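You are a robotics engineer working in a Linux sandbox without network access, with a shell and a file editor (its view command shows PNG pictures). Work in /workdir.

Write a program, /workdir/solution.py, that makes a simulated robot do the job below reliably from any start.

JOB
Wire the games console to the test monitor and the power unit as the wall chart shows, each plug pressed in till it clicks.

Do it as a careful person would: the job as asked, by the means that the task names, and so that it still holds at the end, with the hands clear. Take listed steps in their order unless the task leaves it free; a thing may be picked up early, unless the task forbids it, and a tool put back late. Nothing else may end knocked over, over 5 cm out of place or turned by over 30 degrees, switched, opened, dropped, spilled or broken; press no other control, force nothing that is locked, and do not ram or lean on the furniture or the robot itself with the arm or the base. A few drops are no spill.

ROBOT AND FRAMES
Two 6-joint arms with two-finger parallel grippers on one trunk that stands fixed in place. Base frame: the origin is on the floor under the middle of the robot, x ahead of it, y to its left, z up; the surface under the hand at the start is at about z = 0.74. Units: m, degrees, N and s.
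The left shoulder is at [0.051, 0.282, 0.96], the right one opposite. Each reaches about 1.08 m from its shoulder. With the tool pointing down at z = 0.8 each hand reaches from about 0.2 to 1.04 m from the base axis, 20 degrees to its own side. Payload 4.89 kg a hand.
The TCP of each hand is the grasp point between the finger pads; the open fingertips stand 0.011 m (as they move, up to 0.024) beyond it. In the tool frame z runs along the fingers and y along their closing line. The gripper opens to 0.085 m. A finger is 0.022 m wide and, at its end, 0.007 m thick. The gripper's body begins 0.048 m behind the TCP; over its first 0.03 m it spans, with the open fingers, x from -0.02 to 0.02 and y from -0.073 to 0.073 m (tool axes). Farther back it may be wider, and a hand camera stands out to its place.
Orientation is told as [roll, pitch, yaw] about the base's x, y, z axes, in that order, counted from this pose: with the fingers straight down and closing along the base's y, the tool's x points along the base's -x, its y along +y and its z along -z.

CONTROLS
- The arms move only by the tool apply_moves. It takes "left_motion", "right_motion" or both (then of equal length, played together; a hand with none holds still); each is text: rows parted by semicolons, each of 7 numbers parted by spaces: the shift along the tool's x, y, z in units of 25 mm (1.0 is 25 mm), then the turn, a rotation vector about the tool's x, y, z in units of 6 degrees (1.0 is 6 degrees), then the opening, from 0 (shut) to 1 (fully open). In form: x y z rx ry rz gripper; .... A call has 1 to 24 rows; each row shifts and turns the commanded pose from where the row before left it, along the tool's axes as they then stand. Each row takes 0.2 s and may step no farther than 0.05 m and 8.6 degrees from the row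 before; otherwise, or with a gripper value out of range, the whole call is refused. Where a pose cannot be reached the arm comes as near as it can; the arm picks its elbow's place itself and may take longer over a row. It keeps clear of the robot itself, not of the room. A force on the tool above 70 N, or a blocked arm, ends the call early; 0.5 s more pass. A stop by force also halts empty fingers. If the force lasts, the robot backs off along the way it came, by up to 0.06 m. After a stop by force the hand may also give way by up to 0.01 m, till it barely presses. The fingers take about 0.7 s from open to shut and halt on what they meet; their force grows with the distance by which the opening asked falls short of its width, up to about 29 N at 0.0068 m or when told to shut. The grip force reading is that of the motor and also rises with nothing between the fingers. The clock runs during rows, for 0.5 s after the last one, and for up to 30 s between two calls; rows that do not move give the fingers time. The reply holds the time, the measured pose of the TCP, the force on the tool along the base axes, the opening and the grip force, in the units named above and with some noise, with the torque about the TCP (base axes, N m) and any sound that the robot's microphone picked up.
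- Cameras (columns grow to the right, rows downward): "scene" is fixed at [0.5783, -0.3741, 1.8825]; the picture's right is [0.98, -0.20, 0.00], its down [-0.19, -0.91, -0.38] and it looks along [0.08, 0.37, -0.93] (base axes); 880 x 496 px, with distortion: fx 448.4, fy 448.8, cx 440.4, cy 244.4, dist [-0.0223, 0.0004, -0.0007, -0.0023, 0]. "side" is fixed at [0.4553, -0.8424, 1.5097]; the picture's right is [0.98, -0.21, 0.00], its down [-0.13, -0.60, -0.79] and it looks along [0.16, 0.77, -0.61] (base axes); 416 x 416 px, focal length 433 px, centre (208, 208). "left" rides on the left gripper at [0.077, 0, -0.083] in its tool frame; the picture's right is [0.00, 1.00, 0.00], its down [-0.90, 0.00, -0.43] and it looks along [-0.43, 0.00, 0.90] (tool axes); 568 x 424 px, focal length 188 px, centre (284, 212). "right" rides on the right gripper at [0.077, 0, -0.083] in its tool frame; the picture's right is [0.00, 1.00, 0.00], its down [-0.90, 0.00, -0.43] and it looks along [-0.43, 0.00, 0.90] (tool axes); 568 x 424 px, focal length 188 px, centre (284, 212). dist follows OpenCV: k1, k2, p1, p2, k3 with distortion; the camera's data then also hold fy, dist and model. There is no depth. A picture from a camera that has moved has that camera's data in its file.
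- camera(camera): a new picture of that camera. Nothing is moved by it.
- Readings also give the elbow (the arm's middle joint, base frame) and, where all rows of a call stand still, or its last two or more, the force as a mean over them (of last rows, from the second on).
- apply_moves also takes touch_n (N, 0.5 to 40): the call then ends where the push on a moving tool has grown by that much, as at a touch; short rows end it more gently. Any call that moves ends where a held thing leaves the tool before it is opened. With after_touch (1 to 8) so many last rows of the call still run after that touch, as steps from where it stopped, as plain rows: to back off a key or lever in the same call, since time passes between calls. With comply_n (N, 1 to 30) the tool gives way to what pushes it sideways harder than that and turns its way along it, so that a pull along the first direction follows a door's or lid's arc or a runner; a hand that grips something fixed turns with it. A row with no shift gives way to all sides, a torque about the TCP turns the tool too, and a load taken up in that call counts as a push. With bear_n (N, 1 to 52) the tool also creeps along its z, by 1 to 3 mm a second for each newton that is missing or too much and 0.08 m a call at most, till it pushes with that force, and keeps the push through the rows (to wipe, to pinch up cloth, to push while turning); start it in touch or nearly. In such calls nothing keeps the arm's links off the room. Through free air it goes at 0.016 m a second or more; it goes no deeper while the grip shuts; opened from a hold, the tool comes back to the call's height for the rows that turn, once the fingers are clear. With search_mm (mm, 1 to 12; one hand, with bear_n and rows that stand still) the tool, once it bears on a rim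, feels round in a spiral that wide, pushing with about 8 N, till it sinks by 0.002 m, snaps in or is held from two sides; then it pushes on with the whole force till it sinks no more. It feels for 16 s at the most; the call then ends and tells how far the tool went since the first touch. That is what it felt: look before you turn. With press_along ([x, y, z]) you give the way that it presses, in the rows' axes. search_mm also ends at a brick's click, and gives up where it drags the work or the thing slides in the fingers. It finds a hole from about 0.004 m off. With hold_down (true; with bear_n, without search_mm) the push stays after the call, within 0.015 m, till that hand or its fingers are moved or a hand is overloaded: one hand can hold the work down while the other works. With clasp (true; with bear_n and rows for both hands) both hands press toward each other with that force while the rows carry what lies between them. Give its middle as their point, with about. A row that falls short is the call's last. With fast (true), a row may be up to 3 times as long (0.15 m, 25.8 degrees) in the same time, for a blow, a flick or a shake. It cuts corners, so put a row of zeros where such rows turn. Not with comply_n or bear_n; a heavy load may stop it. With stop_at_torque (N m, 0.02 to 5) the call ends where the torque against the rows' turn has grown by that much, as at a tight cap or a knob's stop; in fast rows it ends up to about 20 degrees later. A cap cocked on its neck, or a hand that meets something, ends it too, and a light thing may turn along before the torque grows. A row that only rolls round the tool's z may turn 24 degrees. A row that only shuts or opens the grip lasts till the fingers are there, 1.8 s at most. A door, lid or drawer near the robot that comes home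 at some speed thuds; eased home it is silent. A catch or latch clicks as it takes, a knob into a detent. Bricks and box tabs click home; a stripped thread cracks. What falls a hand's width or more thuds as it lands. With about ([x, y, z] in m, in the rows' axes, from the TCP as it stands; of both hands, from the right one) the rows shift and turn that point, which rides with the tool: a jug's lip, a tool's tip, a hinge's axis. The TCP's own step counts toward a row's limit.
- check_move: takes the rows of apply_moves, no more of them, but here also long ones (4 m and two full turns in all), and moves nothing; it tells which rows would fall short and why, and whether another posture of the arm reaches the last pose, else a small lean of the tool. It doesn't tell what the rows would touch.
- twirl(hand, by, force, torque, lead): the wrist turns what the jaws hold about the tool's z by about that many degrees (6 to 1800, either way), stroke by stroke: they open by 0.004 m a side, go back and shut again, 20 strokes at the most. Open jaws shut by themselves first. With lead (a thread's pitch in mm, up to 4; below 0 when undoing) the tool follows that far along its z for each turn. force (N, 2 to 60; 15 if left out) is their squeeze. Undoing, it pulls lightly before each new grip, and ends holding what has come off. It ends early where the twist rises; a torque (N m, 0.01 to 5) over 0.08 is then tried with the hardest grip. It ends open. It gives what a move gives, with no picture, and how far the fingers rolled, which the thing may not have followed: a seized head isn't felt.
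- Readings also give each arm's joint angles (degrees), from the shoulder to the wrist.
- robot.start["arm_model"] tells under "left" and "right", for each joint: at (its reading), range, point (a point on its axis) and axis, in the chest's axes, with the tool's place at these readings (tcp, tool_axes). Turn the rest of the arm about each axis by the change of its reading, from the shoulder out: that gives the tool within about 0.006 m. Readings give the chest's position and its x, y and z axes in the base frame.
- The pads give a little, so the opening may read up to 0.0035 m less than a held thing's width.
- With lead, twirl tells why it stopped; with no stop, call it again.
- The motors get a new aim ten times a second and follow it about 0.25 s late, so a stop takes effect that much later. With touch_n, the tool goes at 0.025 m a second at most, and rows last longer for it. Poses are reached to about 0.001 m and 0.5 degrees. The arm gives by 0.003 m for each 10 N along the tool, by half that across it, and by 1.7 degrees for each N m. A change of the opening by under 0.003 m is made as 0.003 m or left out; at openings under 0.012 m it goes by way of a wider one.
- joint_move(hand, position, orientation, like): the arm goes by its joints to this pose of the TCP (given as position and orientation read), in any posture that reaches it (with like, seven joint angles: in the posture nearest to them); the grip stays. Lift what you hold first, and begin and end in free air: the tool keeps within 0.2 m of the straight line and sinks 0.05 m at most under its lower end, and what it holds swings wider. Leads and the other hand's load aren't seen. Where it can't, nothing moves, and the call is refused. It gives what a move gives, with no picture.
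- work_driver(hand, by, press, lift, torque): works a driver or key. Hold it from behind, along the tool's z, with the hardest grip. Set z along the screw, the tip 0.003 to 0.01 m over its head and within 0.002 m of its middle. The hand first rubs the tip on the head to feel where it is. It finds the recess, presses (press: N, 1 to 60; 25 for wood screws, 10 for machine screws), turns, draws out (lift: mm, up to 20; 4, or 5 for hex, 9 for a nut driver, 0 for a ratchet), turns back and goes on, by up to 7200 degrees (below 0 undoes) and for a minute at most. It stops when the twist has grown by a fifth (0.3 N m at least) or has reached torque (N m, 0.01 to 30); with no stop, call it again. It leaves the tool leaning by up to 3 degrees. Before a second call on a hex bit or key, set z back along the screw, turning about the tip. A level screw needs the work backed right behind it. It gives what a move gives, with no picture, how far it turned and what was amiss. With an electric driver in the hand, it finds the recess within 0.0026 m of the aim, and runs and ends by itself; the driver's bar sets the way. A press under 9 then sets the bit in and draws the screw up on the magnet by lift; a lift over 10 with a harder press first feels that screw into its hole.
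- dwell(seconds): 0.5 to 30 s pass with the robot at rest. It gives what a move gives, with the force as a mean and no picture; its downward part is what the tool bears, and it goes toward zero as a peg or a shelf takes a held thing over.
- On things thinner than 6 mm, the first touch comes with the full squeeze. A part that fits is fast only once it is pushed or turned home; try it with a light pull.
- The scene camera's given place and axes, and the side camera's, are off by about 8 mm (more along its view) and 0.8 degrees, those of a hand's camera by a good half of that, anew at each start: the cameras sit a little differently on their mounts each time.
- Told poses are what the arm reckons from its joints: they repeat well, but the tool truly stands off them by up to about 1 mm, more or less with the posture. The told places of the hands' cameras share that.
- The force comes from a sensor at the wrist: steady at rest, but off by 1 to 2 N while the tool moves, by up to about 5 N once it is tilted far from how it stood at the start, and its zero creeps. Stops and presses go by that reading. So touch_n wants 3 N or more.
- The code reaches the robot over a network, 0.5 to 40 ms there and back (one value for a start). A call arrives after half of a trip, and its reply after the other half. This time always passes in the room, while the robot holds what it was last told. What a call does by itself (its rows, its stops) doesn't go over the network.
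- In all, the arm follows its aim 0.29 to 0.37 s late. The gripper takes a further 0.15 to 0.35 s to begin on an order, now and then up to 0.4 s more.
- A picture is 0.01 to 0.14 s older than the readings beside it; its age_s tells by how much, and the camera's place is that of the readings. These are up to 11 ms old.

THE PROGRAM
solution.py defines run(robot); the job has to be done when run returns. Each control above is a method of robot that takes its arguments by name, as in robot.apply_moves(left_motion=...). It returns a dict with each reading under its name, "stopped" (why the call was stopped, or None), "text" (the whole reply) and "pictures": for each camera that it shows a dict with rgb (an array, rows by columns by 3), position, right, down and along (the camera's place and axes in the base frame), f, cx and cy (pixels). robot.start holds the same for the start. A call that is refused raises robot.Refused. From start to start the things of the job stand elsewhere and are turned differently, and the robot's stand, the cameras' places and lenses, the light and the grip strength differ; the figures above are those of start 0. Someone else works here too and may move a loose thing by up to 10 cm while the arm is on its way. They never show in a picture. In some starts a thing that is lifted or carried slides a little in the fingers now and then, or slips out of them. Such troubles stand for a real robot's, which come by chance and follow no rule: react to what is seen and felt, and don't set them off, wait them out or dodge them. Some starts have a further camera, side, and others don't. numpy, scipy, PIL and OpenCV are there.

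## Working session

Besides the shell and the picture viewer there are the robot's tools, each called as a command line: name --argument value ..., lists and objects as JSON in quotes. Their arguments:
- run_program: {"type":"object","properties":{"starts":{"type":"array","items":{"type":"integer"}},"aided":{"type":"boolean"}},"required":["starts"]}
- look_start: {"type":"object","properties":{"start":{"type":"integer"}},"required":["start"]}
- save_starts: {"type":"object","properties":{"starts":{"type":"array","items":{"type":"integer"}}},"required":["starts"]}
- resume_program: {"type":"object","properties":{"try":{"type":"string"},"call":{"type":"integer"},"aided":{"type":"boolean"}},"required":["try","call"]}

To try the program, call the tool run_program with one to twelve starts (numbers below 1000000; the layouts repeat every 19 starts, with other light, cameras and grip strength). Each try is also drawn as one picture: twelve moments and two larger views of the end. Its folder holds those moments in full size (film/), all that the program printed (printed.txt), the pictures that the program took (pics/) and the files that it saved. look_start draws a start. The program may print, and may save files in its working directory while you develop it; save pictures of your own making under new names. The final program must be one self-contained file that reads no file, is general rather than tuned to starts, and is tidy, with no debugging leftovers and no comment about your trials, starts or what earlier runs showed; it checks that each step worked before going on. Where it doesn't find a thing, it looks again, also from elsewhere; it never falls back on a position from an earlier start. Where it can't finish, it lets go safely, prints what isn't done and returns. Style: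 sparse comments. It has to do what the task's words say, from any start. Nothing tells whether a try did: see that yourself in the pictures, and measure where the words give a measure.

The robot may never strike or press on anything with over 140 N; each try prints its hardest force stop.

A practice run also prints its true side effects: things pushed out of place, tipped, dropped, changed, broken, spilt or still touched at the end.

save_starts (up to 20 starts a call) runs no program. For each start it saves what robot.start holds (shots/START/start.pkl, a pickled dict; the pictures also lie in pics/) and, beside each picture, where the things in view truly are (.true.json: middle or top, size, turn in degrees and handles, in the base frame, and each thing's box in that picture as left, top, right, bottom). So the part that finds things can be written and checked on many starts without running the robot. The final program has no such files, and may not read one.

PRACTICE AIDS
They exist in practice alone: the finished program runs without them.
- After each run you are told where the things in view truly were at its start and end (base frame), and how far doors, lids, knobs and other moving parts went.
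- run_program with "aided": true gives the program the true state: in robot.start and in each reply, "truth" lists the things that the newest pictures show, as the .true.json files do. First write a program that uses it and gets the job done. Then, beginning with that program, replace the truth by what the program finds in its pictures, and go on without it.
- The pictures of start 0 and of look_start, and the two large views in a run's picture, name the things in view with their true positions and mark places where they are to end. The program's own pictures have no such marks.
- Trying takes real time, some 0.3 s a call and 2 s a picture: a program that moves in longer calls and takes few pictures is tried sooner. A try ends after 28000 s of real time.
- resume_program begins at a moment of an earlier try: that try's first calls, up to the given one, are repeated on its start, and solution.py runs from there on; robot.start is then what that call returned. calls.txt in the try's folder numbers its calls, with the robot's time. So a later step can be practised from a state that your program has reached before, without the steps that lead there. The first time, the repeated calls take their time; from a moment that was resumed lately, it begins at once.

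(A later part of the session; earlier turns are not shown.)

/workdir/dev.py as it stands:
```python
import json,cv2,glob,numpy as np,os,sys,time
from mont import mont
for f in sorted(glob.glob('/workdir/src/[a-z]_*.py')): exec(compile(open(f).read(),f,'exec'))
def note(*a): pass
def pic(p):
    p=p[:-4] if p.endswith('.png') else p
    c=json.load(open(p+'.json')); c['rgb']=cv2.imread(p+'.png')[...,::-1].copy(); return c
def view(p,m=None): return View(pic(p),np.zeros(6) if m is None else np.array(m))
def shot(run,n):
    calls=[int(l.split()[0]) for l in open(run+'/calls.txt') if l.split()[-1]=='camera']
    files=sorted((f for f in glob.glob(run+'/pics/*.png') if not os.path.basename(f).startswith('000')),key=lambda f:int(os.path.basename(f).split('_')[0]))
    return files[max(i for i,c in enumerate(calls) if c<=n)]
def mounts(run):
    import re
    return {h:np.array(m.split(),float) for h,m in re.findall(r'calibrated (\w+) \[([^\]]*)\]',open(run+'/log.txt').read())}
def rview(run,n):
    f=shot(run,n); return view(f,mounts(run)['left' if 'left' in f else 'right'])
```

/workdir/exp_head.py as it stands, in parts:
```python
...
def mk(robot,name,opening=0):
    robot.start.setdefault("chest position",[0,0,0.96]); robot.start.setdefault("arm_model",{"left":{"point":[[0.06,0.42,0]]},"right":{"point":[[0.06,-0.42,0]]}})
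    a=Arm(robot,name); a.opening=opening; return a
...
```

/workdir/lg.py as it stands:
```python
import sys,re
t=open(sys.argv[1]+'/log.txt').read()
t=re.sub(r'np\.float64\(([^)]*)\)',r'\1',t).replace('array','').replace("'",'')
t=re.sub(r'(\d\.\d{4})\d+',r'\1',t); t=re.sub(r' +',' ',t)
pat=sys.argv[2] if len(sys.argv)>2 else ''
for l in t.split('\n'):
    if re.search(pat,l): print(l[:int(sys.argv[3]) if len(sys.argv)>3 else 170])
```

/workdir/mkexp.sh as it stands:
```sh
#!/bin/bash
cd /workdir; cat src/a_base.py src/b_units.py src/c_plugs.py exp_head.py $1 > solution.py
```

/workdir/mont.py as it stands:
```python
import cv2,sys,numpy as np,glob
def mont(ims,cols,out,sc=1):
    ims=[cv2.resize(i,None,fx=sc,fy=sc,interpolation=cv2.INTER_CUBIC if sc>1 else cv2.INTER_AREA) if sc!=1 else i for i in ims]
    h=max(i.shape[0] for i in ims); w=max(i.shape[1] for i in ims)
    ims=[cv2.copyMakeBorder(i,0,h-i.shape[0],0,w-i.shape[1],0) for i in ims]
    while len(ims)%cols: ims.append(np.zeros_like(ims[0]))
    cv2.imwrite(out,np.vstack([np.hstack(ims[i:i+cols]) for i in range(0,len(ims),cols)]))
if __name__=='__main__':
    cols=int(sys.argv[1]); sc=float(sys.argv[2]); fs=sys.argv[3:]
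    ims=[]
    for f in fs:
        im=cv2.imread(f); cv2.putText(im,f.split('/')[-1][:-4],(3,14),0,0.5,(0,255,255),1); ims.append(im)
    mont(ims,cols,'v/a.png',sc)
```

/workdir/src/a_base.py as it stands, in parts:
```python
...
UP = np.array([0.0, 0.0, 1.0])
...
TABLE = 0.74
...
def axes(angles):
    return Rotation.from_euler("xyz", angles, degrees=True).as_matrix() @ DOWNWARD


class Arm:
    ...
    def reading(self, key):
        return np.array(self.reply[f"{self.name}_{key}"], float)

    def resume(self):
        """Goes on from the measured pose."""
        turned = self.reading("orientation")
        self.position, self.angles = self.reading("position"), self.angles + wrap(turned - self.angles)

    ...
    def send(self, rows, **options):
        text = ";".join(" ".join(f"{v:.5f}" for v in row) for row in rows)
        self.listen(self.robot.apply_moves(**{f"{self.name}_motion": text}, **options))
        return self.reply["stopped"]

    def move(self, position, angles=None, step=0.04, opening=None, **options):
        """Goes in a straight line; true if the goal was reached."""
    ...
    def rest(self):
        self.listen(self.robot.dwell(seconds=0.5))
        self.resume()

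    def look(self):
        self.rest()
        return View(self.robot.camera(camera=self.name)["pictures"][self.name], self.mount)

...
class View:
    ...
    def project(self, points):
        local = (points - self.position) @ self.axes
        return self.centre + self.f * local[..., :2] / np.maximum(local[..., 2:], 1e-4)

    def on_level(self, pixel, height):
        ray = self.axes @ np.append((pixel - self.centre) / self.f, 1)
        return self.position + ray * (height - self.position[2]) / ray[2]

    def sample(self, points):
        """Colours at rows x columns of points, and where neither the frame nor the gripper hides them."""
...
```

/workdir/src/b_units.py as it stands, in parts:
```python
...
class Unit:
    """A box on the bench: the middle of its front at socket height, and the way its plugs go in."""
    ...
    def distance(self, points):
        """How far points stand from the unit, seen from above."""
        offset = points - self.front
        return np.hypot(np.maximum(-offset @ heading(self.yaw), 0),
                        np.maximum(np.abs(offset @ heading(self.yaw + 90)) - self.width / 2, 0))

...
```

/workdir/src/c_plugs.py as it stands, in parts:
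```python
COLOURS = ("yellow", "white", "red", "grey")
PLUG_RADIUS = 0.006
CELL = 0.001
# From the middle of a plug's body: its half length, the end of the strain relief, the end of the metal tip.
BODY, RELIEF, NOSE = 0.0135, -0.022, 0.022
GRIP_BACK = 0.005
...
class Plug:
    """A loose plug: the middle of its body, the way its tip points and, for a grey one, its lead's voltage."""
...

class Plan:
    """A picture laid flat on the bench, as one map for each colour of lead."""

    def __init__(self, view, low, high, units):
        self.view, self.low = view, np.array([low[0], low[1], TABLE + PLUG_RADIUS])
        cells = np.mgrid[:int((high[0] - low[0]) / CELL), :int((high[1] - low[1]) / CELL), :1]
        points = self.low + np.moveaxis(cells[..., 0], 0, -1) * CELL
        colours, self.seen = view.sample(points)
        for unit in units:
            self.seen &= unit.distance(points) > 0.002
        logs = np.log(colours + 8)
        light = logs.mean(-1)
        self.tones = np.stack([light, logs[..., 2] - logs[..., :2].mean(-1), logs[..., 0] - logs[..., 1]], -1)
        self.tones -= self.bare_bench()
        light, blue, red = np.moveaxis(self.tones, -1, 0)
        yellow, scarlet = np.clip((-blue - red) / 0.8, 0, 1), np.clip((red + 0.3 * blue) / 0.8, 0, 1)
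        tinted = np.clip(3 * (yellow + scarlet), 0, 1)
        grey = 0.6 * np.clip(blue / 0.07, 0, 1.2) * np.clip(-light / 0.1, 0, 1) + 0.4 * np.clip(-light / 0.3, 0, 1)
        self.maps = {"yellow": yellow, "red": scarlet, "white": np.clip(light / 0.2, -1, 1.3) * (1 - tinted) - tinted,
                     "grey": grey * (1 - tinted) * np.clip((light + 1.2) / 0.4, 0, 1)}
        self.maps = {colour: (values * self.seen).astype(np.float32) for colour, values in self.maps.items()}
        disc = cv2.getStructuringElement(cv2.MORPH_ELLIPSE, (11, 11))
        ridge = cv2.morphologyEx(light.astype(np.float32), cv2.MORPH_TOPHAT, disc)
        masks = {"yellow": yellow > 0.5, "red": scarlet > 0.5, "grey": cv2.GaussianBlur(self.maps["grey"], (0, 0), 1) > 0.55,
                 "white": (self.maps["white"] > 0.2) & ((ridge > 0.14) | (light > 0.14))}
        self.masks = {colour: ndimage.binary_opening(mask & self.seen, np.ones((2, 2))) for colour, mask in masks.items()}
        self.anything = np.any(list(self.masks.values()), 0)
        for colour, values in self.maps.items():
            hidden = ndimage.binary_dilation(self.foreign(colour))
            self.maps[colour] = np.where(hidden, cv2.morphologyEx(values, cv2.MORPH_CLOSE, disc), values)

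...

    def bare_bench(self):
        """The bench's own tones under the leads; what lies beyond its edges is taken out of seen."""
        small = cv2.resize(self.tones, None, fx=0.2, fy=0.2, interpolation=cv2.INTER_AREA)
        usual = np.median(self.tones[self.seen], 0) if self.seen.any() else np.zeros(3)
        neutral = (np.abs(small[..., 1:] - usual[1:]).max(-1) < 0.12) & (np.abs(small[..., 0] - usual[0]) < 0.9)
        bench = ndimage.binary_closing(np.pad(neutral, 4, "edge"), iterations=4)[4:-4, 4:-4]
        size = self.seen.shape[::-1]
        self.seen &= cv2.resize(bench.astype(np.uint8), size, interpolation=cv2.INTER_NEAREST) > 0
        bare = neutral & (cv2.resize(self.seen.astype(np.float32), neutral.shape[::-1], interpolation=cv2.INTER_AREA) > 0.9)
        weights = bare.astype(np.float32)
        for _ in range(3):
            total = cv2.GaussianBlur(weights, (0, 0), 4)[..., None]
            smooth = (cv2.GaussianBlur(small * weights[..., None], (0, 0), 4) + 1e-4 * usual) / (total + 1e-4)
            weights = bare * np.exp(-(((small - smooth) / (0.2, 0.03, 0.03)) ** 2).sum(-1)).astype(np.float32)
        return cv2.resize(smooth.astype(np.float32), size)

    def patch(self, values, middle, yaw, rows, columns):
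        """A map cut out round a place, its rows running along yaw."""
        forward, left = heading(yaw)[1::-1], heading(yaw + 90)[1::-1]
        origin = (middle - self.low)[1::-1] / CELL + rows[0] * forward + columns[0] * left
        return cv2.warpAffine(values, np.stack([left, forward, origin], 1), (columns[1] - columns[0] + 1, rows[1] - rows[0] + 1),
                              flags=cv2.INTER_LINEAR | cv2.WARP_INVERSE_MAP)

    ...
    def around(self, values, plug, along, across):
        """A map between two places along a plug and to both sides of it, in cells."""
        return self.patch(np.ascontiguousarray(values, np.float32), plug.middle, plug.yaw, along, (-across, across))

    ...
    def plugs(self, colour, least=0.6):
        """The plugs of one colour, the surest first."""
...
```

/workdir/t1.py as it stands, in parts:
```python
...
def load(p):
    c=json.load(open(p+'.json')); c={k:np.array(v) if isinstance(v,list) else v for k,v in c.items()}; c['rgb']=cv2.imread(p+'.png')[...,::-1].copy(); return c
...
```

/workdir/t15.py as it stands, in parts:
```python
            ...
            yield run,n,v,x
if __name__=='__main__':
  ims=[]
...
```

View /workdir/v/a.png

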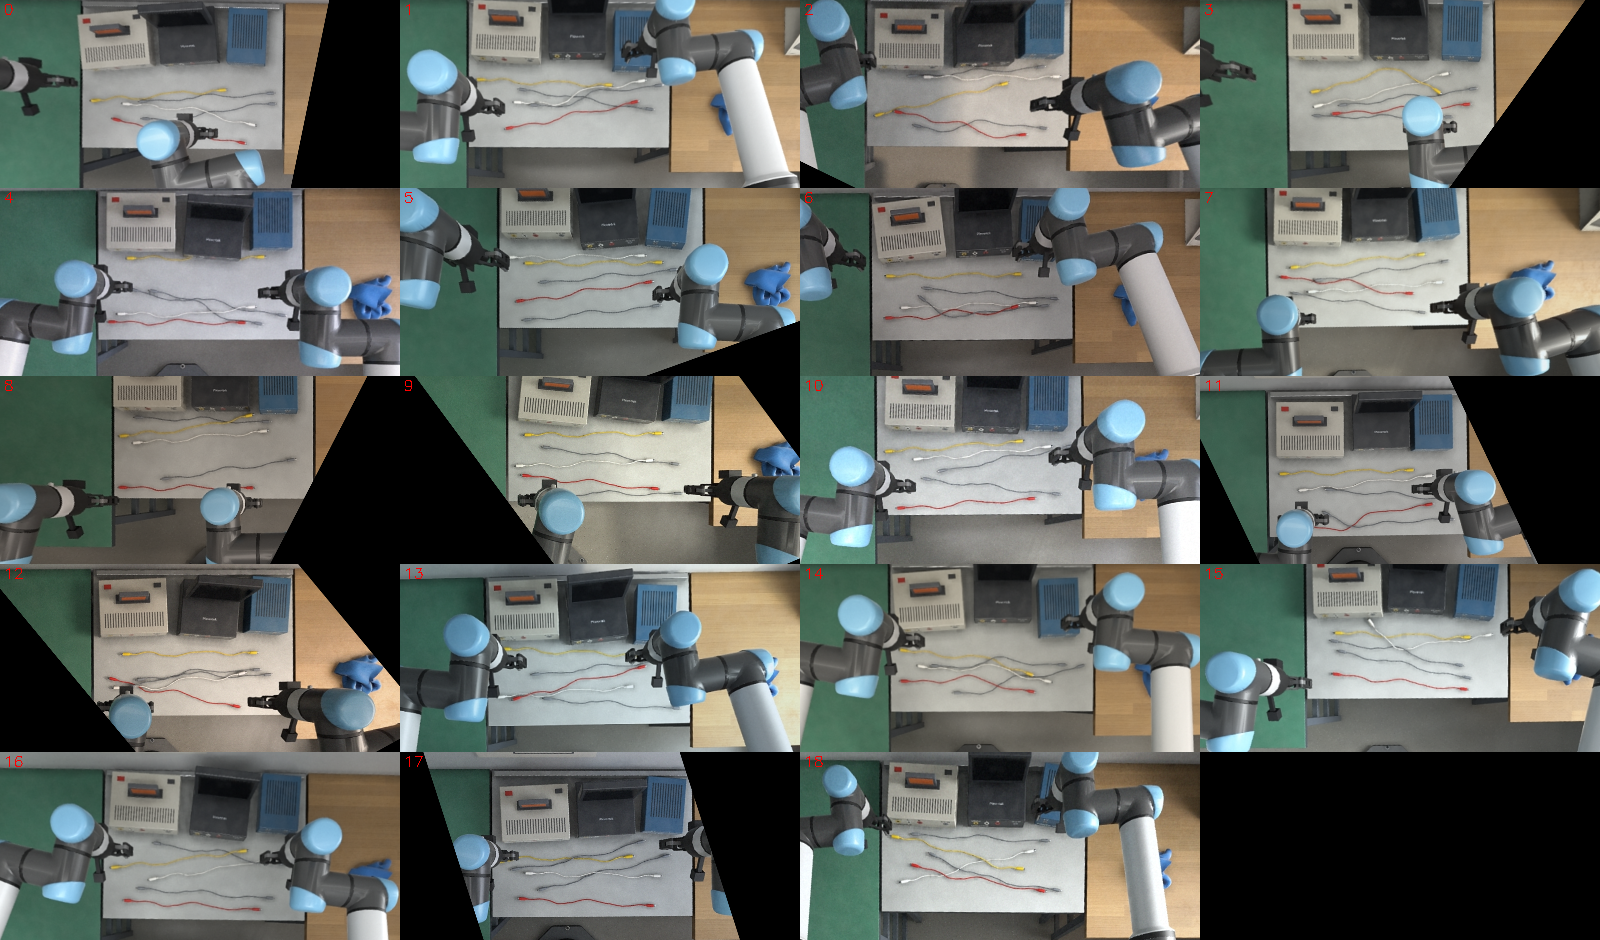

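```bash
cd /workdir && cat presses.py | head -30; python3 presses.py 020 x | cut -c1-260 | head -40; python3 lg.py runs/020_start2 '' 150 | tail -32
```

```text
from dev import *
import re
only=len(sys.argv)>2
for run in sorted(glob.glob('runs/'+sys.argv[1]+'*'),key=lambda r:int(r.split('start')[1])):
    log=open(run+'/log.txt').read().split('\n')
    nums=lambda s:[float(x) for x in re.findall(r'-?\d+\.?\d*',s)]
    for i,l in enumerate(log):
        m=re.match(r'\[(\d+) \S+ socket (.*?) \[',l)
        if not m or 'held' not in log[i+1]: continue
        n=int(m[1]); v=rview(run,n); h=nums(log[i+1].split('drop')[1])
        try:
            t=[x for x in json.load(open(run+'/truth_%03d.json'%n)) if 'plug' in x['name']]
            x=min(t,key=lambda x:np.linalg.norm(x['centre']-v.tcp))
            c=(x['centre']-v.tcp)@v.tool*1000; th=np.radians(90-x['tilt']); tip=c+18*np.array([-np.cos(th),0,np.sin(th)])
            err='e(%.1f,%.1f) p%d/%d'%(h[1]-tip[0],h[3]-tip[2],h[4],90-x['tilt'])
        except Exception: err='p%d'%h[4]
        out=[]
        for k in log[i+2:i+20]:
            if '==' in k: break
            w=k.split('] ',1)[1] if k else ''
            if w.startswith('touch'): out.append('t%.1f'%nums(w)[0])
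            elif 'travel' in w: q=nums(w.split('travel')[1]); out.append('%s(%.1f,%.1f,%.1f)%s'%(w[0],*q[:3],'!' if 'True' in w else ''))
        if not only or len(out)!=2 or '!' not in out[1]: print(run.split('start')[1],n,m[2].replace('power unit','P').replace('monitor','M').replace('console','C'),'d%.1f'%(h[0]*1000),err,*out[:5])
0 202 M VIDEO d19.5 e(1.6,0.9) p3/0 t-0.0 p(3.3,0.2,0.3) h(3.3,0.2,0.3) r(9.1,0.3,2.3)!
0 316 M 12 V d22.3 e(-0.9,-1.0) p-5/-4 t-1.7 p(4.5,1.0,0.7) h(8.5,1.0,0.5)!
1 167 M VIDEO d19.5 e(1.6,0.7) p-4/-2 t-0.8 p(4.4,-0.1,0.9) h(4.4,-0.1,0.9) r(8.3,-0.3,-1.6)!
1 213 C 9 V d21.9 e(1.9,-0.6) p-2/-2 t-0.7 p(4.3,-0.4,1.2) h(7.9,-0.5,1.2)!
1 311 P 12 V d19.5 e(1.4,-0.6) p-9/-4 t-0.7 p(0.5,-0.2,0.4) s(8.1,-0.9,0.0)!
1 443 C VIDEO d19.5 e(1.6,-1.0) p3/0 t-0.6 p(4.8,-0.4,0.3) h(5.2,-0.4,0.4) r(7.9,-0.7,1.2)!
2 179 M VIDEO d19.5 e(1.0,0.6) p1/0 t1.3 p(3.0,-0.3,-0.6) s(4.1,-0.6,-0.7) h(8.2,-0.3,-0.1)!
2 301 M 12 V d19.5 e(1.4,-1.6) p-2/0 t0.6 p(4.4,0.6,0.6) h(6.9,0.8,0.7)!
2 448 C L d19.5 e(0.8,-0.5) p0/0 t1.6 p(1.2,0.3,0.3) s(2.1,-9.9,0.0) h(7.2,-10.1,0.3)!
2 485 C R d22.2 e(2.0,-1.9) p-3/0 t-0.8 p(2.6,0.6,0.5) s(5.3,-7.6,4.2) h(7.0,-9.6,3.1) r(13.8,-9.7,8.1)
4 148 M R d21.0 e(1.0,1.9) p1/-1 t-0.1 p(1.4,0.4,-1.2) s(4.1,-0.8,-5.0) h(5.1,-1.2,-5.1) r(10.2,-1.2,-4.2)
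4 413 M 12 V d19.5 e(4.2,1.4) p8/0 t-2.9 p(4.7,0.4,-1.2) h(4.8,0.4,-1.2) r(10.6,1.2,1.1)!
4 509 C L d19.5 e(-0.7,-0.9) p-1/0 t2.7 p(4.1,-0.2,0.4) h(8.1,-0.3,0.0)!
8 306 C R d19.5 e(0.8,0.2) p2/0 t-0.2 p(3.6,-0.3,-0.6) h(3.7,-0.3,-0.6) r(7.4,-0.2,-0.4)!
17 147 M VIDEO d19.5 e(1.0,1.4) p2/0 t0.1 p(0.3,0.1,0.4) s(8.4,-1.5,-1.3)!
17 178 M L d19.5 e(1.0,0.1) p0/0 t2.5 p(0.8,0.1,0.9) s(4.8,0.4,1.4) h(5.2,0.5,1.5) r(9.4,0.3,-0.3)!
17 344 M 12 V d19.5 e(0.2,-0.3) p1/2 t-0.2 p(4.4,0.5,0.5) h(4.4,0.5,0.5) r(8.5,0.7,0.3)!
[448 787s] socket console L [0.8004 0.3107 0.778 ] [-0.654 -1.0584 0. ] -0.1
[448 787s] held drop 0.0195 [-26.75 0. 19.5 ] 0.0
[453 797s] touch [ 1.6 -0.2 -0.3]
[454 800s] pressed travel [1.2 0.3 0.3] False [-21.1 1.6 3.7]
[459 814s] searched travel [ 2.1 -9.9 0. ] False 
[460 816s] heard: : snap
[460 816s] harder 22 travel [ 7.2 -10.1 0.3] True [-14.8 3.6 -0.6]
[465 822s] == console R left -0.0 by left
[468 826s] found [(r, ([0.572, 0.334]), 82, 0.94)]
[468 826s] neighbours 69 0 covered False
[477 839s] pinched roll 0 touch 0.0039 width 0.0116 table 0.7399
[485 855s] socket console R [0.8006 0.2575 0.778 ] [ 0.3348 -11.1732 0. ] -0.0
[485 855s] held drop 0.0222 [-24.7198 0. 20.5776] -3.0000
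[490 864s] touch [-0.8 -0.3 0.2]
[491 866s] pressed travel [2.6 0.6 0.5] False [-23.7 3.2 6.7]
[495 887s] searched travel [ 5.3 -7.6 4.2] False 
[496 888s] harder 22 travel [ 7. -9.6 3.1] False [-19. 1.9 -7.6]
[501 896s] stopped: stopped in row 5 (left hand): the held thing left the tool; the commanded pose is now the measured one
[502 898s] rocked travel [13.8 -9.7 8.1] False [-0.8 5.6 0. ]
[503 900s] harder 30 travel [13.9 -9.7 8.1] False [-28.6 3. 3.8]
[505 902s] stopped: stopped in row 1 (left hand): the held thing left the tool; the commanded pose is now the measured one
[509 909s] rocked travel [ 13.6 -10.6 8.3] False [-0.2 6.6 3.3]
[510 910s] harder 36 travel [ 13.6 -10.5 8.3] False [-35.8 7.6 9.2]
[511 912s] harder 45 travel [ 13.7 -10.5 8.4] False [-46.5 7.4 11.7]
[517 922s] rocked travel [ 13.6 -10.8 8. ] False [-0.1 6.3 3.2]
[521 928s] withdrawn True
[521 928s] LOST
[527 934s] located console [0.8 0.238 0.778] -0.0377
[534 943s] located console [0.7998 0.2379 0.778 ] -0.0377
[541 953s] located console [0.7999 0.2378 0.778 ] -0.0377
[548 962s] located console [0.8001 0.2378 0.778 ] -0.0377
```

```bash
cd /workdir && cat > t20.py <<'E'
from dev import *
import re
ims=[]
for s in (0,1,2,4,8,17):
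    run='runs/020_start%d'%s
    log=open(run+'/log.txt').read()
    ns=[int(m) for m in re.findall(r'\[(\d+) \S+ found',log)][:4]
    fr={}
    for n,name,v in re.findall(r'\[(\d+) \S+ located (.*?) \[([^\]]*)\]',log):
        if int(n)<ns[0]: fr[name]=np.array(v.split(),float)
    front=np.mean([f[0] for f in fr.values()]); mid=(fr['console'][1]+0.13+fr['power unit'][1]-0.075)/2
    out=[]
    for n in ns:
        v=rview(run,n)
        xs=np.arange(front-0.5,front-0.15,0.002); ys=np.arange(mid-0.3,mid+0.3,0.005)
        c,seen=v.sample(np.stack([*np.meshgrid(xs,ys,indexing='ij'),np.full((len(xs),len(ys)),TABLE)],-1))
        L=np.log(c+8).mean(-1); d=np.where(seen[4:]&seen[:-4],L[4:]-L[:-4],np.nan)
        m=np.nan_to_num(np.nanmedian(d,1)); i=np.argmax(cv2.blur(m,(1,3))); out.append((round(xs[i+2]-front,3),round(m[i],2)))
    e=[]
    for n,sg in((ns[1],1),(ns[3],-1)):
        v=rview(run,n); xs=np.arange(front-0.28,front-0.02,0.005); ys=mid+sg*np.arange(0.3,0.5,0.001)
        c,seen=v.sample(np.stack([*np.meshgrid(xs,ys,indexing='ij'),np.full((len(xs),len(ys)),TABLE)],-1))
        L=np.nanmedian(np.where(seen,np.log(c+8).mean(-1),np.nan),0); k=np.where(L<np.nanmin(L)+0.3)[0]; e.append((ys[k[[0,-1]]]-mid).round(3))
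        if s in(0,2,17): ims.append(cv2.imread(shot(run,n)))
    print(s,round(front,3),round(mid,3),out,e)
mont(ims,3,'v/a.png')
E
python3 t20.py 2>&1 | grep -v Warn | sed 's/np.float..//g'
```

```text
0 0.802 -0.012 [((-0.35), (0.66)), ((-0.35), (0.91)), ((-0.35), (0.46)), ((-0.35), (0.83))] [array([0.389, 0.396]), array([-0.426, -0.431])]
1 0.8 0.044 [((-0.35), (0.63)), ((-0.35), (0.89)), ((-0.35), (0.69)), ((-0.35), (0.98))] [array([0.384, 0.388]), array([-0.433, -0.435])]
2 0.8 0.033 [((-0.352), (0.58)), ((-0.35), (0.55)), ((-0.35), (0.86)), ((-0.35), (0.99))] [array([0.394, 0.398]), array([-0.421, -0.424])]
4 0.799 -0.075 [((-0.35), (0.72)), ((-0.35), (0.77)), ((-0.348), (0.66)), ((-0.348), (0.78))] [array([0.405, 0.407]), array([-0.413, -0.417])]
8 0.902 -0.114 [((-0.352), (0.6)), ((-0.352), (0.96)), ((-0.35), (0.39)), ((-0.35), (0.53))] [array([0.391, 0.396]), array([-0.424, -0.429])]
17 0.749 -0.072 [((-0.35), (0.76)), ((-0.35), (1.11)), ((-0.35), (0.71)), ((-0.35), (0.89))] [array([0.4  , 0.405]), array([-0.416, -0.42 ])]
```

View /workdir/v/a.png

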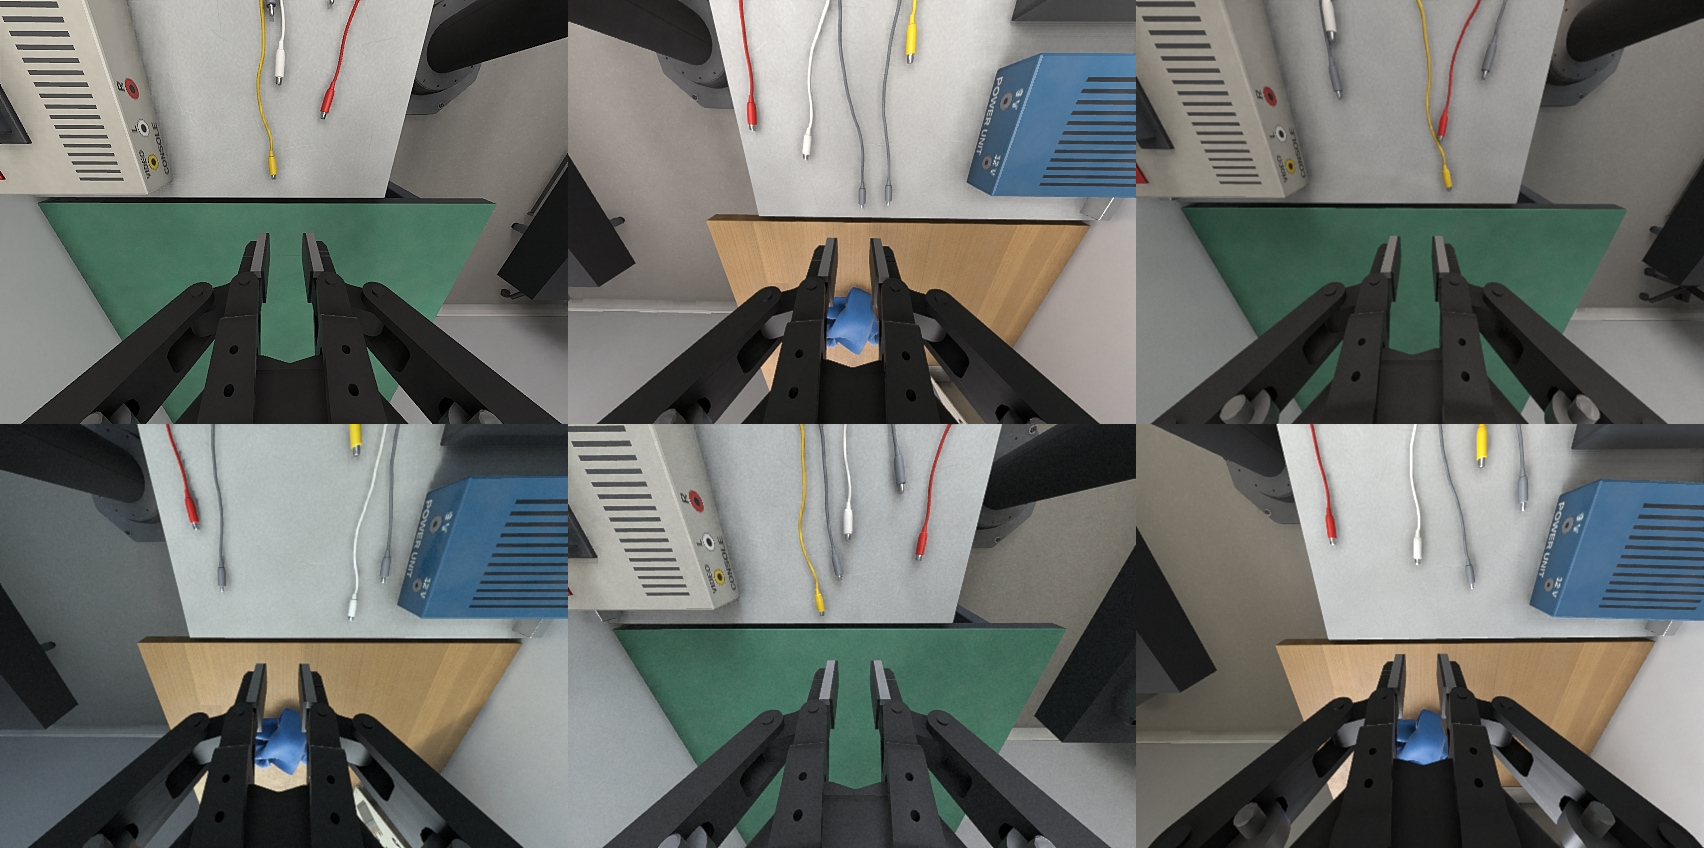

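```bash
cd /workdir && cp -r src old/src_020 && python3 - <<'E'
import re
p='src/c_plugs.py'; s=open(p).read()
old=s[s.index('class Plan:'):s.index('        light, blue, red = np.moveaxis')]
new='''def tones_of(colours):
    """Brightness, blueness and redness, on a scale where light and colour cast only add."""
    logs = np.log(colours + 8)
    return np.stack([logs.mean(-1), logs[..., 2] - logs[..., :2].mean(-1), logs[..., 0] - logs[..., 1]], -1)


def level_grid(low, high, cell):
    cells = np.mgrid[:int((high[0] - low[0]) / cell), :int((high[1] - low[1]) / cell), :1]
    return np.array([low[0], low[1], TABLE + PLUG_RADIUS]) + np.moveaxis(cells[..., 0], 0, -1) * cell


class Plan:
    """A picture laid flat on the bench, as one map for each colour of lead."""

    def __init__(self, view, centre, half, bench):
        points = level_grid(centre[:2] - half, centre[:2] + half, CELL)
        self.view, self.low = view, points[0, 0]
        colours, self.seen = view.sample(points)
        self.seen &= (points[..., 0] > bench.rail - BENCH_DEPTH + 0.004) & (points[..., 0] < bench.rail + 0.05)
        for unit in bench.units.values():
            self.seen &= unit.distance(points) > 0.002
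        top, shown = view.sample(level_grid((bench.rail - 0.33, bench.middle - 0.36), (bench.rail - 0.03, bench.middle + 0.36), 0.01))
        self.tones = tones_of(colours) - np.median(tones_of(top[shown] if shown.any() else top[0]), 0)
        self.tones -= self.side_tables()
        self.tones -= self.bare_bench()
'''
s=s.replace(old,new)
old=s[s.index('    def bare_bench(self):'):s.index('    def patch(self')]
new='''    def side_tables(self):
        """The tint that the tables beside the bench add to each cell."""
        small = cv2.resize(self.tones, None, fx=0.2, fy=0.2, interpolation=cv2.INTER_AREA)
        ground = cv2.resize(ndimage.median_filter(small, (9, 9, 1)), self.seen.shape[::-1], interpolation=cv2.INTER_NEAREST)
        tint = np.linalg.norm(ground[..., 1:], axis=-1)
        own = np.linalg.norm((self.tones - ground)[..., 1:], axis=-1) / np.maximum(tint, 0.2)
        return ground * ((tint > 0.2) * np.clip(1.25 - 1.6 * own, 0, 1))[..., None]

    def bare_bench(self):
        """The bench's own tones under the leads; wide things of other tones are taken out of seen."""
        small = cv2.resize(self.tones, None, fx=0.2, fy=0.2, interpolation=cv2.INTER_AREA)
        neutral = (np.abs(small[..., 1:]).max(-1) < 0.12) & (np.abs(small[..., 0]) < 0.9)
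        bench = ndimage.binary_closing(np.pad(neutral, 4, "edge"), iterations=4)[4:-4, 4:-4]
        size = self.seen.shape[::-1]
        self.seen &= cv2.resize(bench.astype(np.uint8), size, interpolation=cv2.INTER_NEAREST) > 0
        bare = neutral & (cv2.resize(self.seen.astype(np.float32), neutral.shape[::-1], interpolation=cv2.INTER_AREA) > 0.9)
        weights = bare.astype(np.float32)
        for _ in range(3):
            total = cv2.GaussianBlur(weights, (0, 0), 4)[..., None]
            smooth = cv2.GaussianBlur(small * weights[..., None], (0, 0), 4) / (total + 1e-4)
            weights = bare * np.exp(-(((small - smooth) / (0.2, 0.03, 0.03)) ** 2).sum(-1)).astype(np.float32)
        return cv2.resize(smooth.astype(np.float32), size)

'''
s=s.replace(old,new)
s=s.replace('CELL = 0.001\n','CELL = 0.001\nBENCH_DEPTH = 0.35\n')
open(p,'w').write(s)
E
cat > ev.py <<'E'
from dev import *
import re,pickle
from multiprocessing import Pool
class B: pass
def state(run,n):
    log=open(run+'/log.txt').read(); b=B(); b.units={}
    for k,name,v,yaw in re.findall(r'\[(\d+) \S+ located (.*?) \[([^\]]*)\] (\S+)',log):
        if int(k)<=n: b.units[name]=Unit(name,np.array(v.split(),float),float(yaw))
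    b.rail=max(u.front[0] for u in b.units.values()); b.middle=(b.units['console'].front[1]+0.13+b.units['power unit'].front[1]-0.075)/2
    return b
def plan_at(run,n):
    v=rview(run,n); b=state(run,n)
    if v.position[2]>0.97: return Plan(v,np.array([b.rail-0.18,v.position[1]+0.02*np.sign(v.position[1]-b.middle),0]),np.array([0.2,0.22]),b),b
    return Plan(v,v.tcp+0.02*v.tool[:,0],0.17,b),b
def one(a):
    run,n=a; plan,b=plan_at(run,n)
    try: t=[x for x in json.load(open(run+'/truth_%03d.json'%n)) if 'plug' in x['name']]
    except Exception: return []
    out=[]
    for c in COLOURS:
        f=plan.plugs(c,0.68 if c=='grey' else 0.58); T=[x for x in t if x['name'].startswith(c)]
        for x in T:
            p=np.array(x['centre']); off=abs(p[1]-b.middle+0.013)>0.4
            g=[q for q in f if np.linalg.norm((q.middle-p)[:2])<0.012]
            if p[2]>0.76:
                q0=plan.view.on_level(plan.view.project(p),0.746); f=[q for q in f if np.linalg.norm(q.middle-q0)>0.02]; continue
            if g: out.append(('tp',run,n,c,off,round(g[0].score,2),p[:2])); f.remove(g[0])
            elif plan.around(plan.seen|True,Plug(c,p,0,0),(-30,30),30).mean()>0.99 and plan.view.sample(p[None,None]+np.array([[(0.02,0,0),(-0.02,0,0),(0,0.02,0),(0,-0.02,0)]]))[1].all(): out.append(('miss',run,n,c,off,0,p[:2]))
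        out+=[('fp',run,n,c,None,round(q.score,2),q.middle[:2].round(3)) for q in f]
    return out
def show(items,size=110):
    ims=[]
    for k,run,n,c,off,sc,p in items:
        plan,b=plan_at(run,n); P=Plan(plan.view,np.append(p,0),0.055,b)
        rgb=plan.view.sample(level_grid(p-0.055,p+0.055,CELL))[0][::-1,::-1,::-1].astype(np.uint8)
        m=cv2.cvtColor(np.clip(P.maps[c]*150+80,0,255).astype(np.uint8)[::-1,::-1],cv2.COLOR_GRAY2BGR)
        im=cv2.resize(np.vstack([rgb,m]),(160,320)); cv2.putText(im,'%s %s:%d %s%.2f'%(k[0],run.split('start')[1],n,c[0],sc),(1,11),0,0.4,(0,0,255),1); ims.append(im)
    mont(ims,min(10,len(ims)),'v/a.png')
if __name__=='__main__':
    jobs=[(run,int(n)) for r in sys.argv[1:] for run in sorted(glob.glob('runs/'+r+'*')) for n in re.findall(r'\[(\d+) \S+ found',open(run+'/log.txt').read())]
    cv2.setNumThreads(1)
    res=sum(Pool(os.cpu_count()).map(one,jobs),[]); pickle.dump(res,open('v/ev.pkl','wb'))
    print(len(jobs),'pictures')
    for c in COLOURS:
        k=lambda *a:sum(r[0]==a[0] and r[3]==c and (len(a)<2 or r[4]==a[1]) for r in res)
        print(c,'on: tp',k('tp',False),'miss',k('miss',False),'| off: tp',k('tp',True),'miss',k('miss',True),'| fp',k('fp'))
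E
nproc; time python3 ev.py 020
```

```text
2
255 pictures
yellow on: tp 86 miss 9 | off: tp 10 miss 0 | fp 1
white on: tp 65 miss 10 | off: tp 0 miss 0 | fp 3
red on: tp 51 miss 0 | off: tp 0 miss 0 | fp 0
grey on: tp 155 miss 4 | off: tp 4 miss 0 | fp 16
real	2m39.664s
user	5m8.129s
sys	0m1.210s
```

```bash
cd /workdir && python3 - <<'E'
from ev import *
res=pickle.load(open('v/ev.pkl','rb'))
it=[];seen=set()
for r in res:
    key=(r[0],r[1],r[3],tuple((r[6]*50).round()))
    if (r[0]!='tp' or r[4]) and key not in seen: seen.add(key); it.append(r)
print(len(it)); show(it[:30])
E
```

```text
26
```

View /workdir/v/a.png

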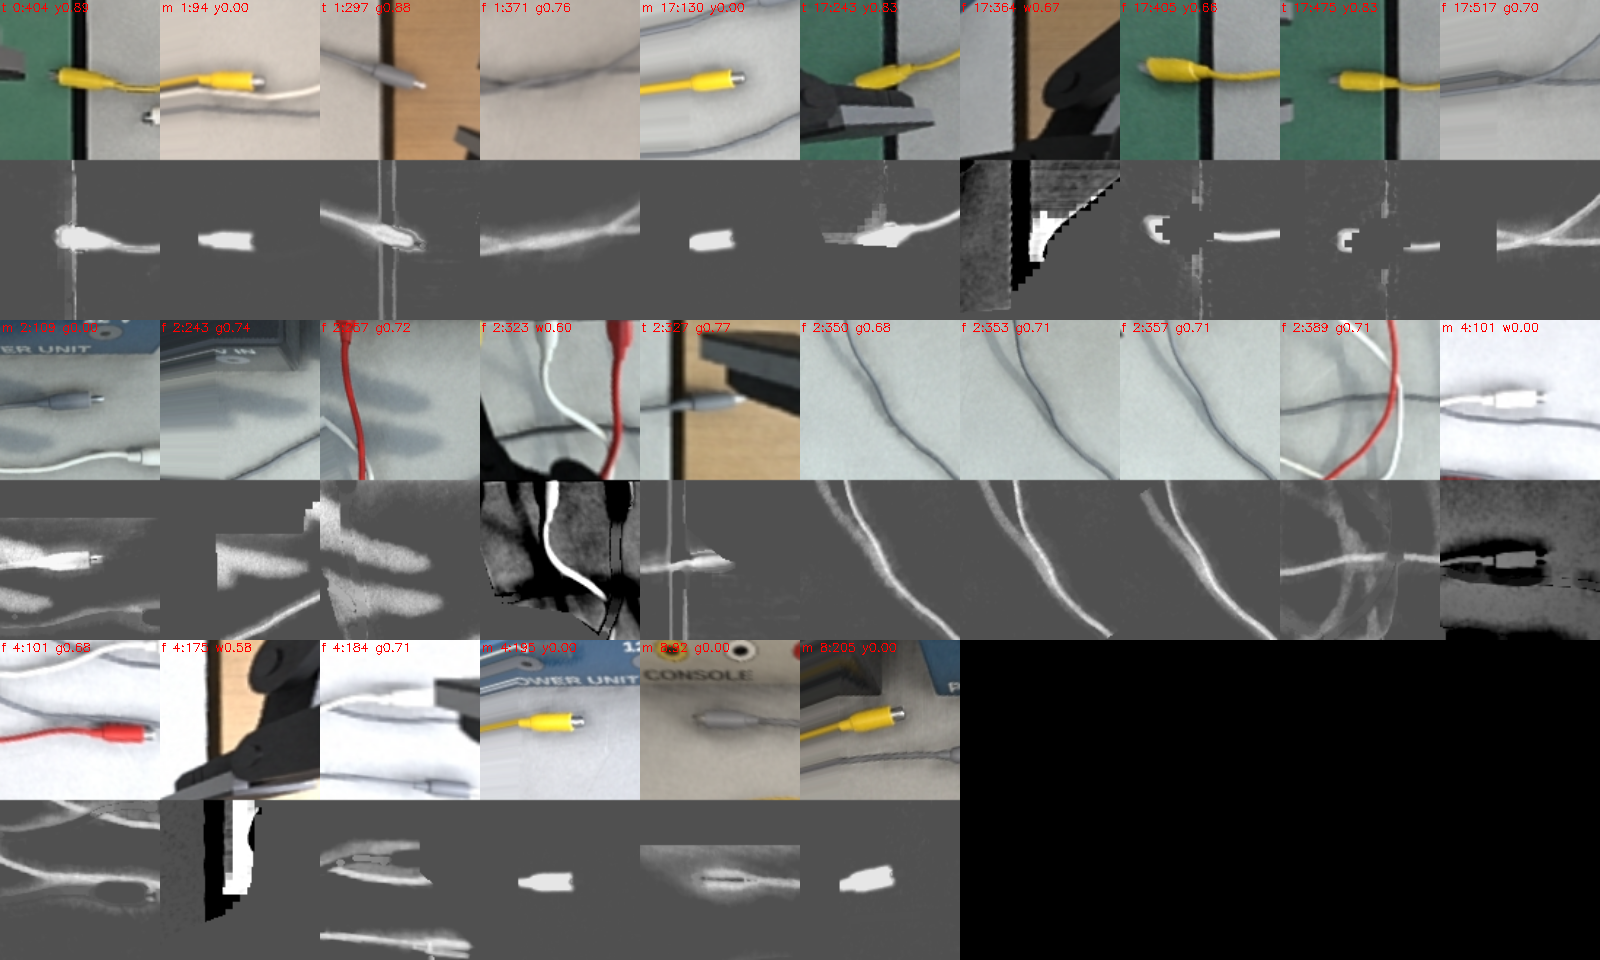

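```bash
cd /workdir && python3 - <<'E'
from ev import *
ims=[]
for run,n in (('runs/020_start17',475),('runs/020_start17',364),('runs/020_start2',327),('runs/020_start0',404)):
    plan,b=plan_at(run,n)
    pts=plan.low+np.stack([*np.mgrid[:plan.seen.shape[0],:plan.seen.shape[1]],np.zeros(plan.seen.shape)],-1)*CELL
    rgb=plan.view.sample(pts)[0][::-1,::-1,::-1].astype(np.uint8)
    t=np.clip(plan.tones*(200,400,400)+128,0,255).astype(np.uint8); t[~plan.seen]//=3
    ims.append(cv2.resize(np.vstack([rgb,t[::-1,::-1]]),(380,720)))
mont(ims,4,'v/a.png')
E
```

```text
(no output)
```

View /workdir/v/a.png

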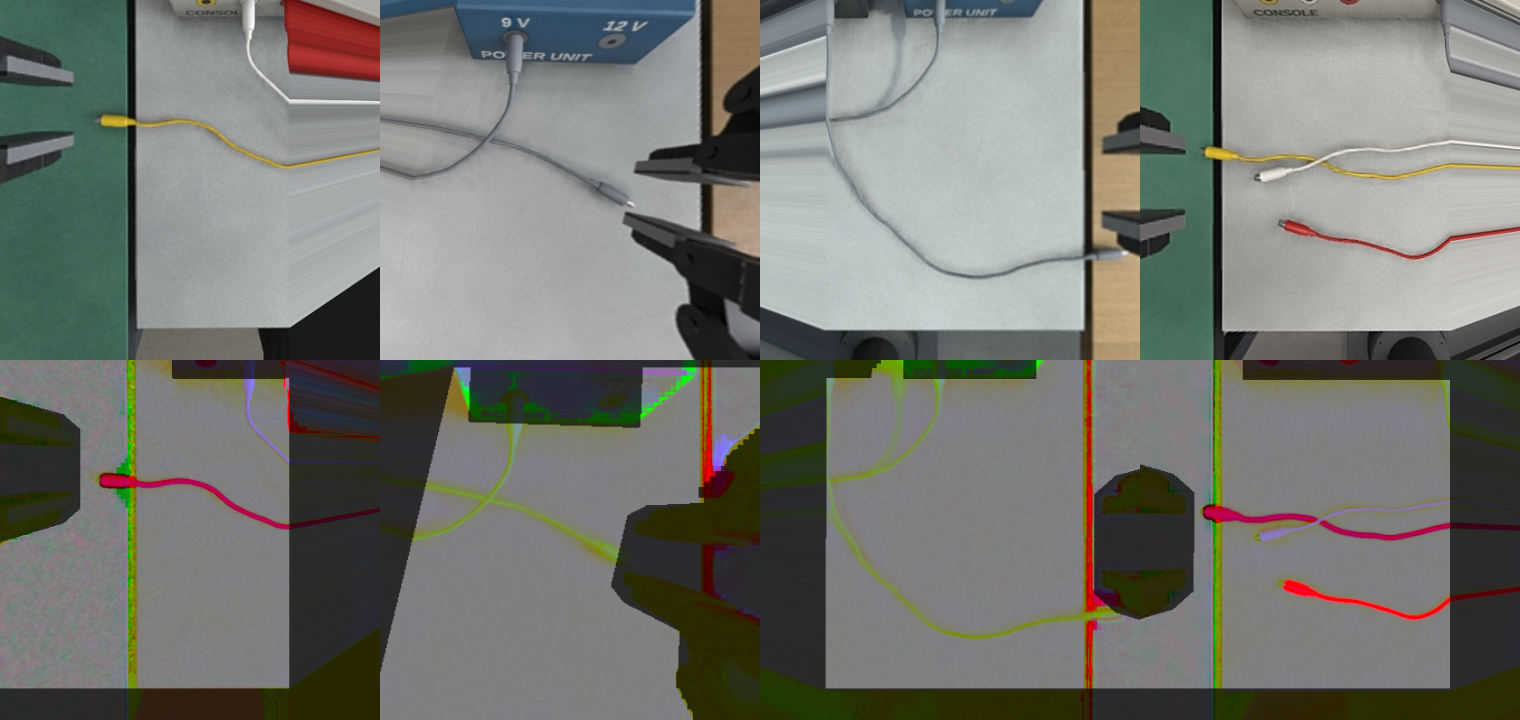

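```bash
cd /workdir && python3 - <<'E'
p='src/c_plugs.py'; s=open(p).read()
old=s[s.index('    def side_tables(self):'):s.index('    def bare_bench(self):')]
new='''    def side_tables(self):
        """The tint that the tables beside the bench add to each cell."""
        ground = ndimage.median_filter(cv2.resize(self.tones, None, fx=0.2, fy=0.2, interpolation=cv2.INTER_AREA), (9, 9, 1))
        tinted = ndimage.binary_erosion(np.linalg.norm(ground[..., 1:], axis=-1) > 0.2, iterations=2, border_value=1)
        if not tinted.any():
            return 0.0
        away, nearest = ndimage.distance_transform_edt(~tinted, return_indices=True)
        ground = cv2.resize(ground[tuple(nearest)] * (away < 6)[..., None], self.seen.shape[::-1], interpolation=cv2.INTER_NEAREST)
        own = np.linalg.norm((self.tones - ground)[..., 1:], axis=-1) / np.maximum(np.linalg.norm(ground[..., 1:], axis=-1), 0.2)
        return ground * np.clip(1.25 - 1.6 * own, 0, 1)[..., None]

'''
s=s.replace(old,new); open(p,'w').write(s)
E
cat mkexp.sh; cat e1.py | head -30; python3 lg.py runs/020_start8 '' 200 | head -24;  python3 lg.py runs/020_start4 'calib|located' 250 | head -24
```

```text
#!/bin/bash
cd /workdir; cat src/a_base.py src/b_units.py src/c_plugs.py exp_head.py $1 > solution.py
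def run(robot):
    arm=mk(robot,'right'); tipv=np.array([-0.0238,0,0.0197]); f=heading(0)
    sock=np.array([0.8004,0.0264,0.7778])
    ang=np.zeros(3); off=axes(ang)@tipv-(0,0,0.006)
    for mode in (0,1):
        arm.move(sock-off-0.008*f,ang,step=0.01)
        arm.move(sock-off+0.004*f,step=0.001,touch_n=4); show('touch',robot,arm,sock,tipv,False)
        arm.press(f,22,1.6); show('press',robot,arm,sock,tipv,False); print(arm.reply['text'].partition('chest axes')[2][50:300])
        if mode:
            arm.rest(); show('rest',robot,arm,sock,tipv,False)
        arm.move(arm.position-0.01*f); show('back10',robot,arm,sock,tipv,False)
        arm.rest(); show('rest',robot,arm,sock,tipv,False)
[6 7s] units {console: (0.9401, ([0.904, 0.096, 0.778]), 0.0), monitor: (0.9089, ([ 0.902, -0.18 , 0.778]), -2.0), power unit: (0.9575, ([ 0.89 , -0.402, 0.778]), 0.0)}
[19 27s] calibrated left [ 0.0018 0.0027 0.0059 -0.0002 0.0131 -0.0041] 0.0566 {console: (([0.9005, 0.1099, 0.7782]), -0.0037), monitor: (([ 0.9006, -0.1696, 0.7782]), 0.0988)}
[32 49s] calibrated right [ 0.0057 -0.003 -0.0072 -0.0056 0.0085 -0.004 ] 0.0358 {monitor: (([ 0.9008, -0.1704, 0.7778]), 0.1733), power unit: (([ 0.8915, -0.3941, 0.7778]), 1.3407)}
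[35 54s] located power unit [ 0.8912 -0.3941 0.7778] 1.2648
[39 64s] shoved power unit 0.0 0.0086
[46 70s] located power unit [ 0.9005 -0.3942 0.7778] 1.4574
[50 80s] shoved power unit -0.062 0.0023
[57 86s] located power unit [ 0.9019 -0.3915 0.7778] 0.2618
[60 89s] located monitor [ 0.901 -0.1701 0.7778] 0.1515
[64 99s] shoved monitor 0.0 0.0005
[71 105s] located monitor [ 0.9019 -0.1701 0.7778] 0.1632
[75 115s] located console [0.9006 0.1096 0.7782] -0.0162
[79 125s] shoved console 0.0 -0.0001
[86 132s] located console [0.9014 0.1088 0.7782] -0.0324
[89 136s] found [(g, ([0.63 , 0.063]), 100, 0.87), (g, ([0.876, 0.171]), 86, 0.85)]
[92 142s] found [(y, ([0.802, 0.235]), 94, 0.95), (w, ([0.774, 0.18 ]), 92, 0.89), (r, ([0.594, 0.236]), 90, 0.94), (g, ([0.631, 0.063]), 100, 0.85)]
[96 151s] found [(y, ([ 0.885, -0.273]), -80, 0.92), (w, ([ 0.823, -0.335]), -86, 0.78), (r, ([ 0.595, -0.278]), -92, 0.94), (g, ([ 0.86 , -0.342]), -92, 0.87)]
[99 156s] found [(w, ([ 0.823, -0.334]), -86, 0.85), (g, ([ 0.708, -0.444]), -80, 0.87), (g, ([ 0.861, -0.341]), -90, 0.83)]
[99 156s] == monitor VIDEO right 0.0 by right
[102 162s] found [(y, ([ 0.885, -0.275]), -82, 0.92), (w, ([ 0.821, -0.336]), -90, 0.67)]
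[102 162s] == monitor L right 0.0 by right
[105 165s] found [(y, ([ 0.885, -0.274]), -80, 0.92), (w, ([ 0.822, -0.335]), -86, 0.75), (g, ([ 0.861, -0.342]), -90, 0.87), (g, ([ 0.708, -0.445]), -80, 0.79)]
[105 165s] neighbours 0 0 covered False
[111 177s] pinched roll 0 touch 0.0002 width 0.0115 table 0.7402
[19 26s] calibrated left [ 0.0026 -0.0016 0.0024 -0.0026 -0.0051 0.012 ] 0.0785 {console: (([0.7986, 0.1462, 0.7802]), -1.1164), monitor: (([ 0.7657, -0.121 , 0.7802]), -5.5440)}
[32 48s] calibrated right [-0.0012 0.003 -0.0018 -0.0127 0.0081 -0.0096] 0.1128 {monitor: (([ 0.765 , -0.1218, 0.7782]), -4.1021), power unit: (([ 0.7995, -0.3491, 0.7782]), 0.9813)}
[35 53s] located power unit [ 0.7978 -0.3501 0.7782] 0.4104
[47 69s] located power unit [ 0.7991 -0.35 0.7782] 0.4760
[50 72s] located monitor [ 0.7668 -0.1223 0.7782] -4.1476
[63 91s] located monitor [ 0.7906 -0.1243 0.7782] -4.2193
[75 109s] located monitor [ 0.7996 -0.1328 0.7782] 0.6669
[79 117s] located console [0.7973 0.1466 0.7802] -1.0939
[91 133s] located console [0.799 0.1451 0.7802] -0.5860
```

```bash
cd /workdir && cat exp_head.py; cat > e2.py <<'E'
def plugs(robot,arm,tag):
    arm.rest(); r=robot.camera(camera=arm.name)
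    print(tag,arm.position.round(4),arm.reading('ft_force'),[(t['name'][0],t['centre'][:2],t['yaw']) for t in r['truth'] if 'plug' in t['name'] and t['centre'][0]>0.75 and abs(t['centre'][1]-arm.position[1])<0.15])
def rake(robot,arm,x,y,force):
    arm.move([x,y,TABLE+0.11],[0,-10,0],opening=0); plugs(robot,arm,'over')
    arm.move([x,y,TABLE+0.045],step=0.005,touch_n=5)
    arm.move([x,y,TABLE+0.02],step=0.002,touch_n=3); print('touch',arm.position[2]-TABLE-0.024)
    rows=arm.rows(arm.position-(0.06,0,0),arm.angles,0.004)
    arm.send(rows,bear_n=force,press_along=[float(v) for v in axes(arm.angles).T@-UP]); arm.resume(); print('end',arm.position-(0,0,TABLE+0.024),arm.reading('ft_force'),arm.reply['stopped'])
    arm.move([*arm.position[:2],TABLE+0.11]); plugs(robot,arm,'after')
def run(robot):
    arm=mk(robot,'right')
    rake(robot,arm,0.9015-0.019,-0.272,4)
    arm.move([0.5,-0.66,1.0],[0,0,0])
    arm=mk(robot,'left')
    rake(robot,arm,0.9015-0.025,0.125,4)
E
./mkexp.sh e2.py
```

```text
def note(*a): pass
np.set_printoptions(precision=1, suppress=True, linewidth=200)
def mk(robot,name,opening=0):
    robot.start.setdefault("chest position",[0,0,0.96]); robot.start.setdefault("arm_model",{"left":{"point":[[0.06,0.42,0]]},"right":{"point":[[0.06,-0.42,0]]}})
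    a=Arm(robot,name); a.opening=opening; return a
def truth(robot,arm):
    r=robot.camera(camera=arm.name)
    t=[x for x in r['truth'] if 'plug' in x['name']]
    x=min(t,key=lambda x:np.linalg.norm(x['centre']-arm.position))
    return "%s y%d t%d"%((np.array(x['centre'])*1000).astype(int),x['yaw'],x['tilt'])
def show(tag,robot,arm,sock,tipv,t=True):
    arm.resume()
    tip=arm.position+axes(arm.angles)@tipv
    F=arm.reading('ft_force'); T=arm.reading('torque')+np.cross(arm.position-tip,F)
    print(tag,'tip',(tip-sock)*1000,'ang',arm.angles,'F',F,'T',(T*100),'SNAP' if 'heard' in arm.reply['text'] else '',(arm.reply['stopped'] or '')[:50] if 'as much' not in (arm.reply['stopped'] or '') else '',truth(robot,arm) if t else '')
```

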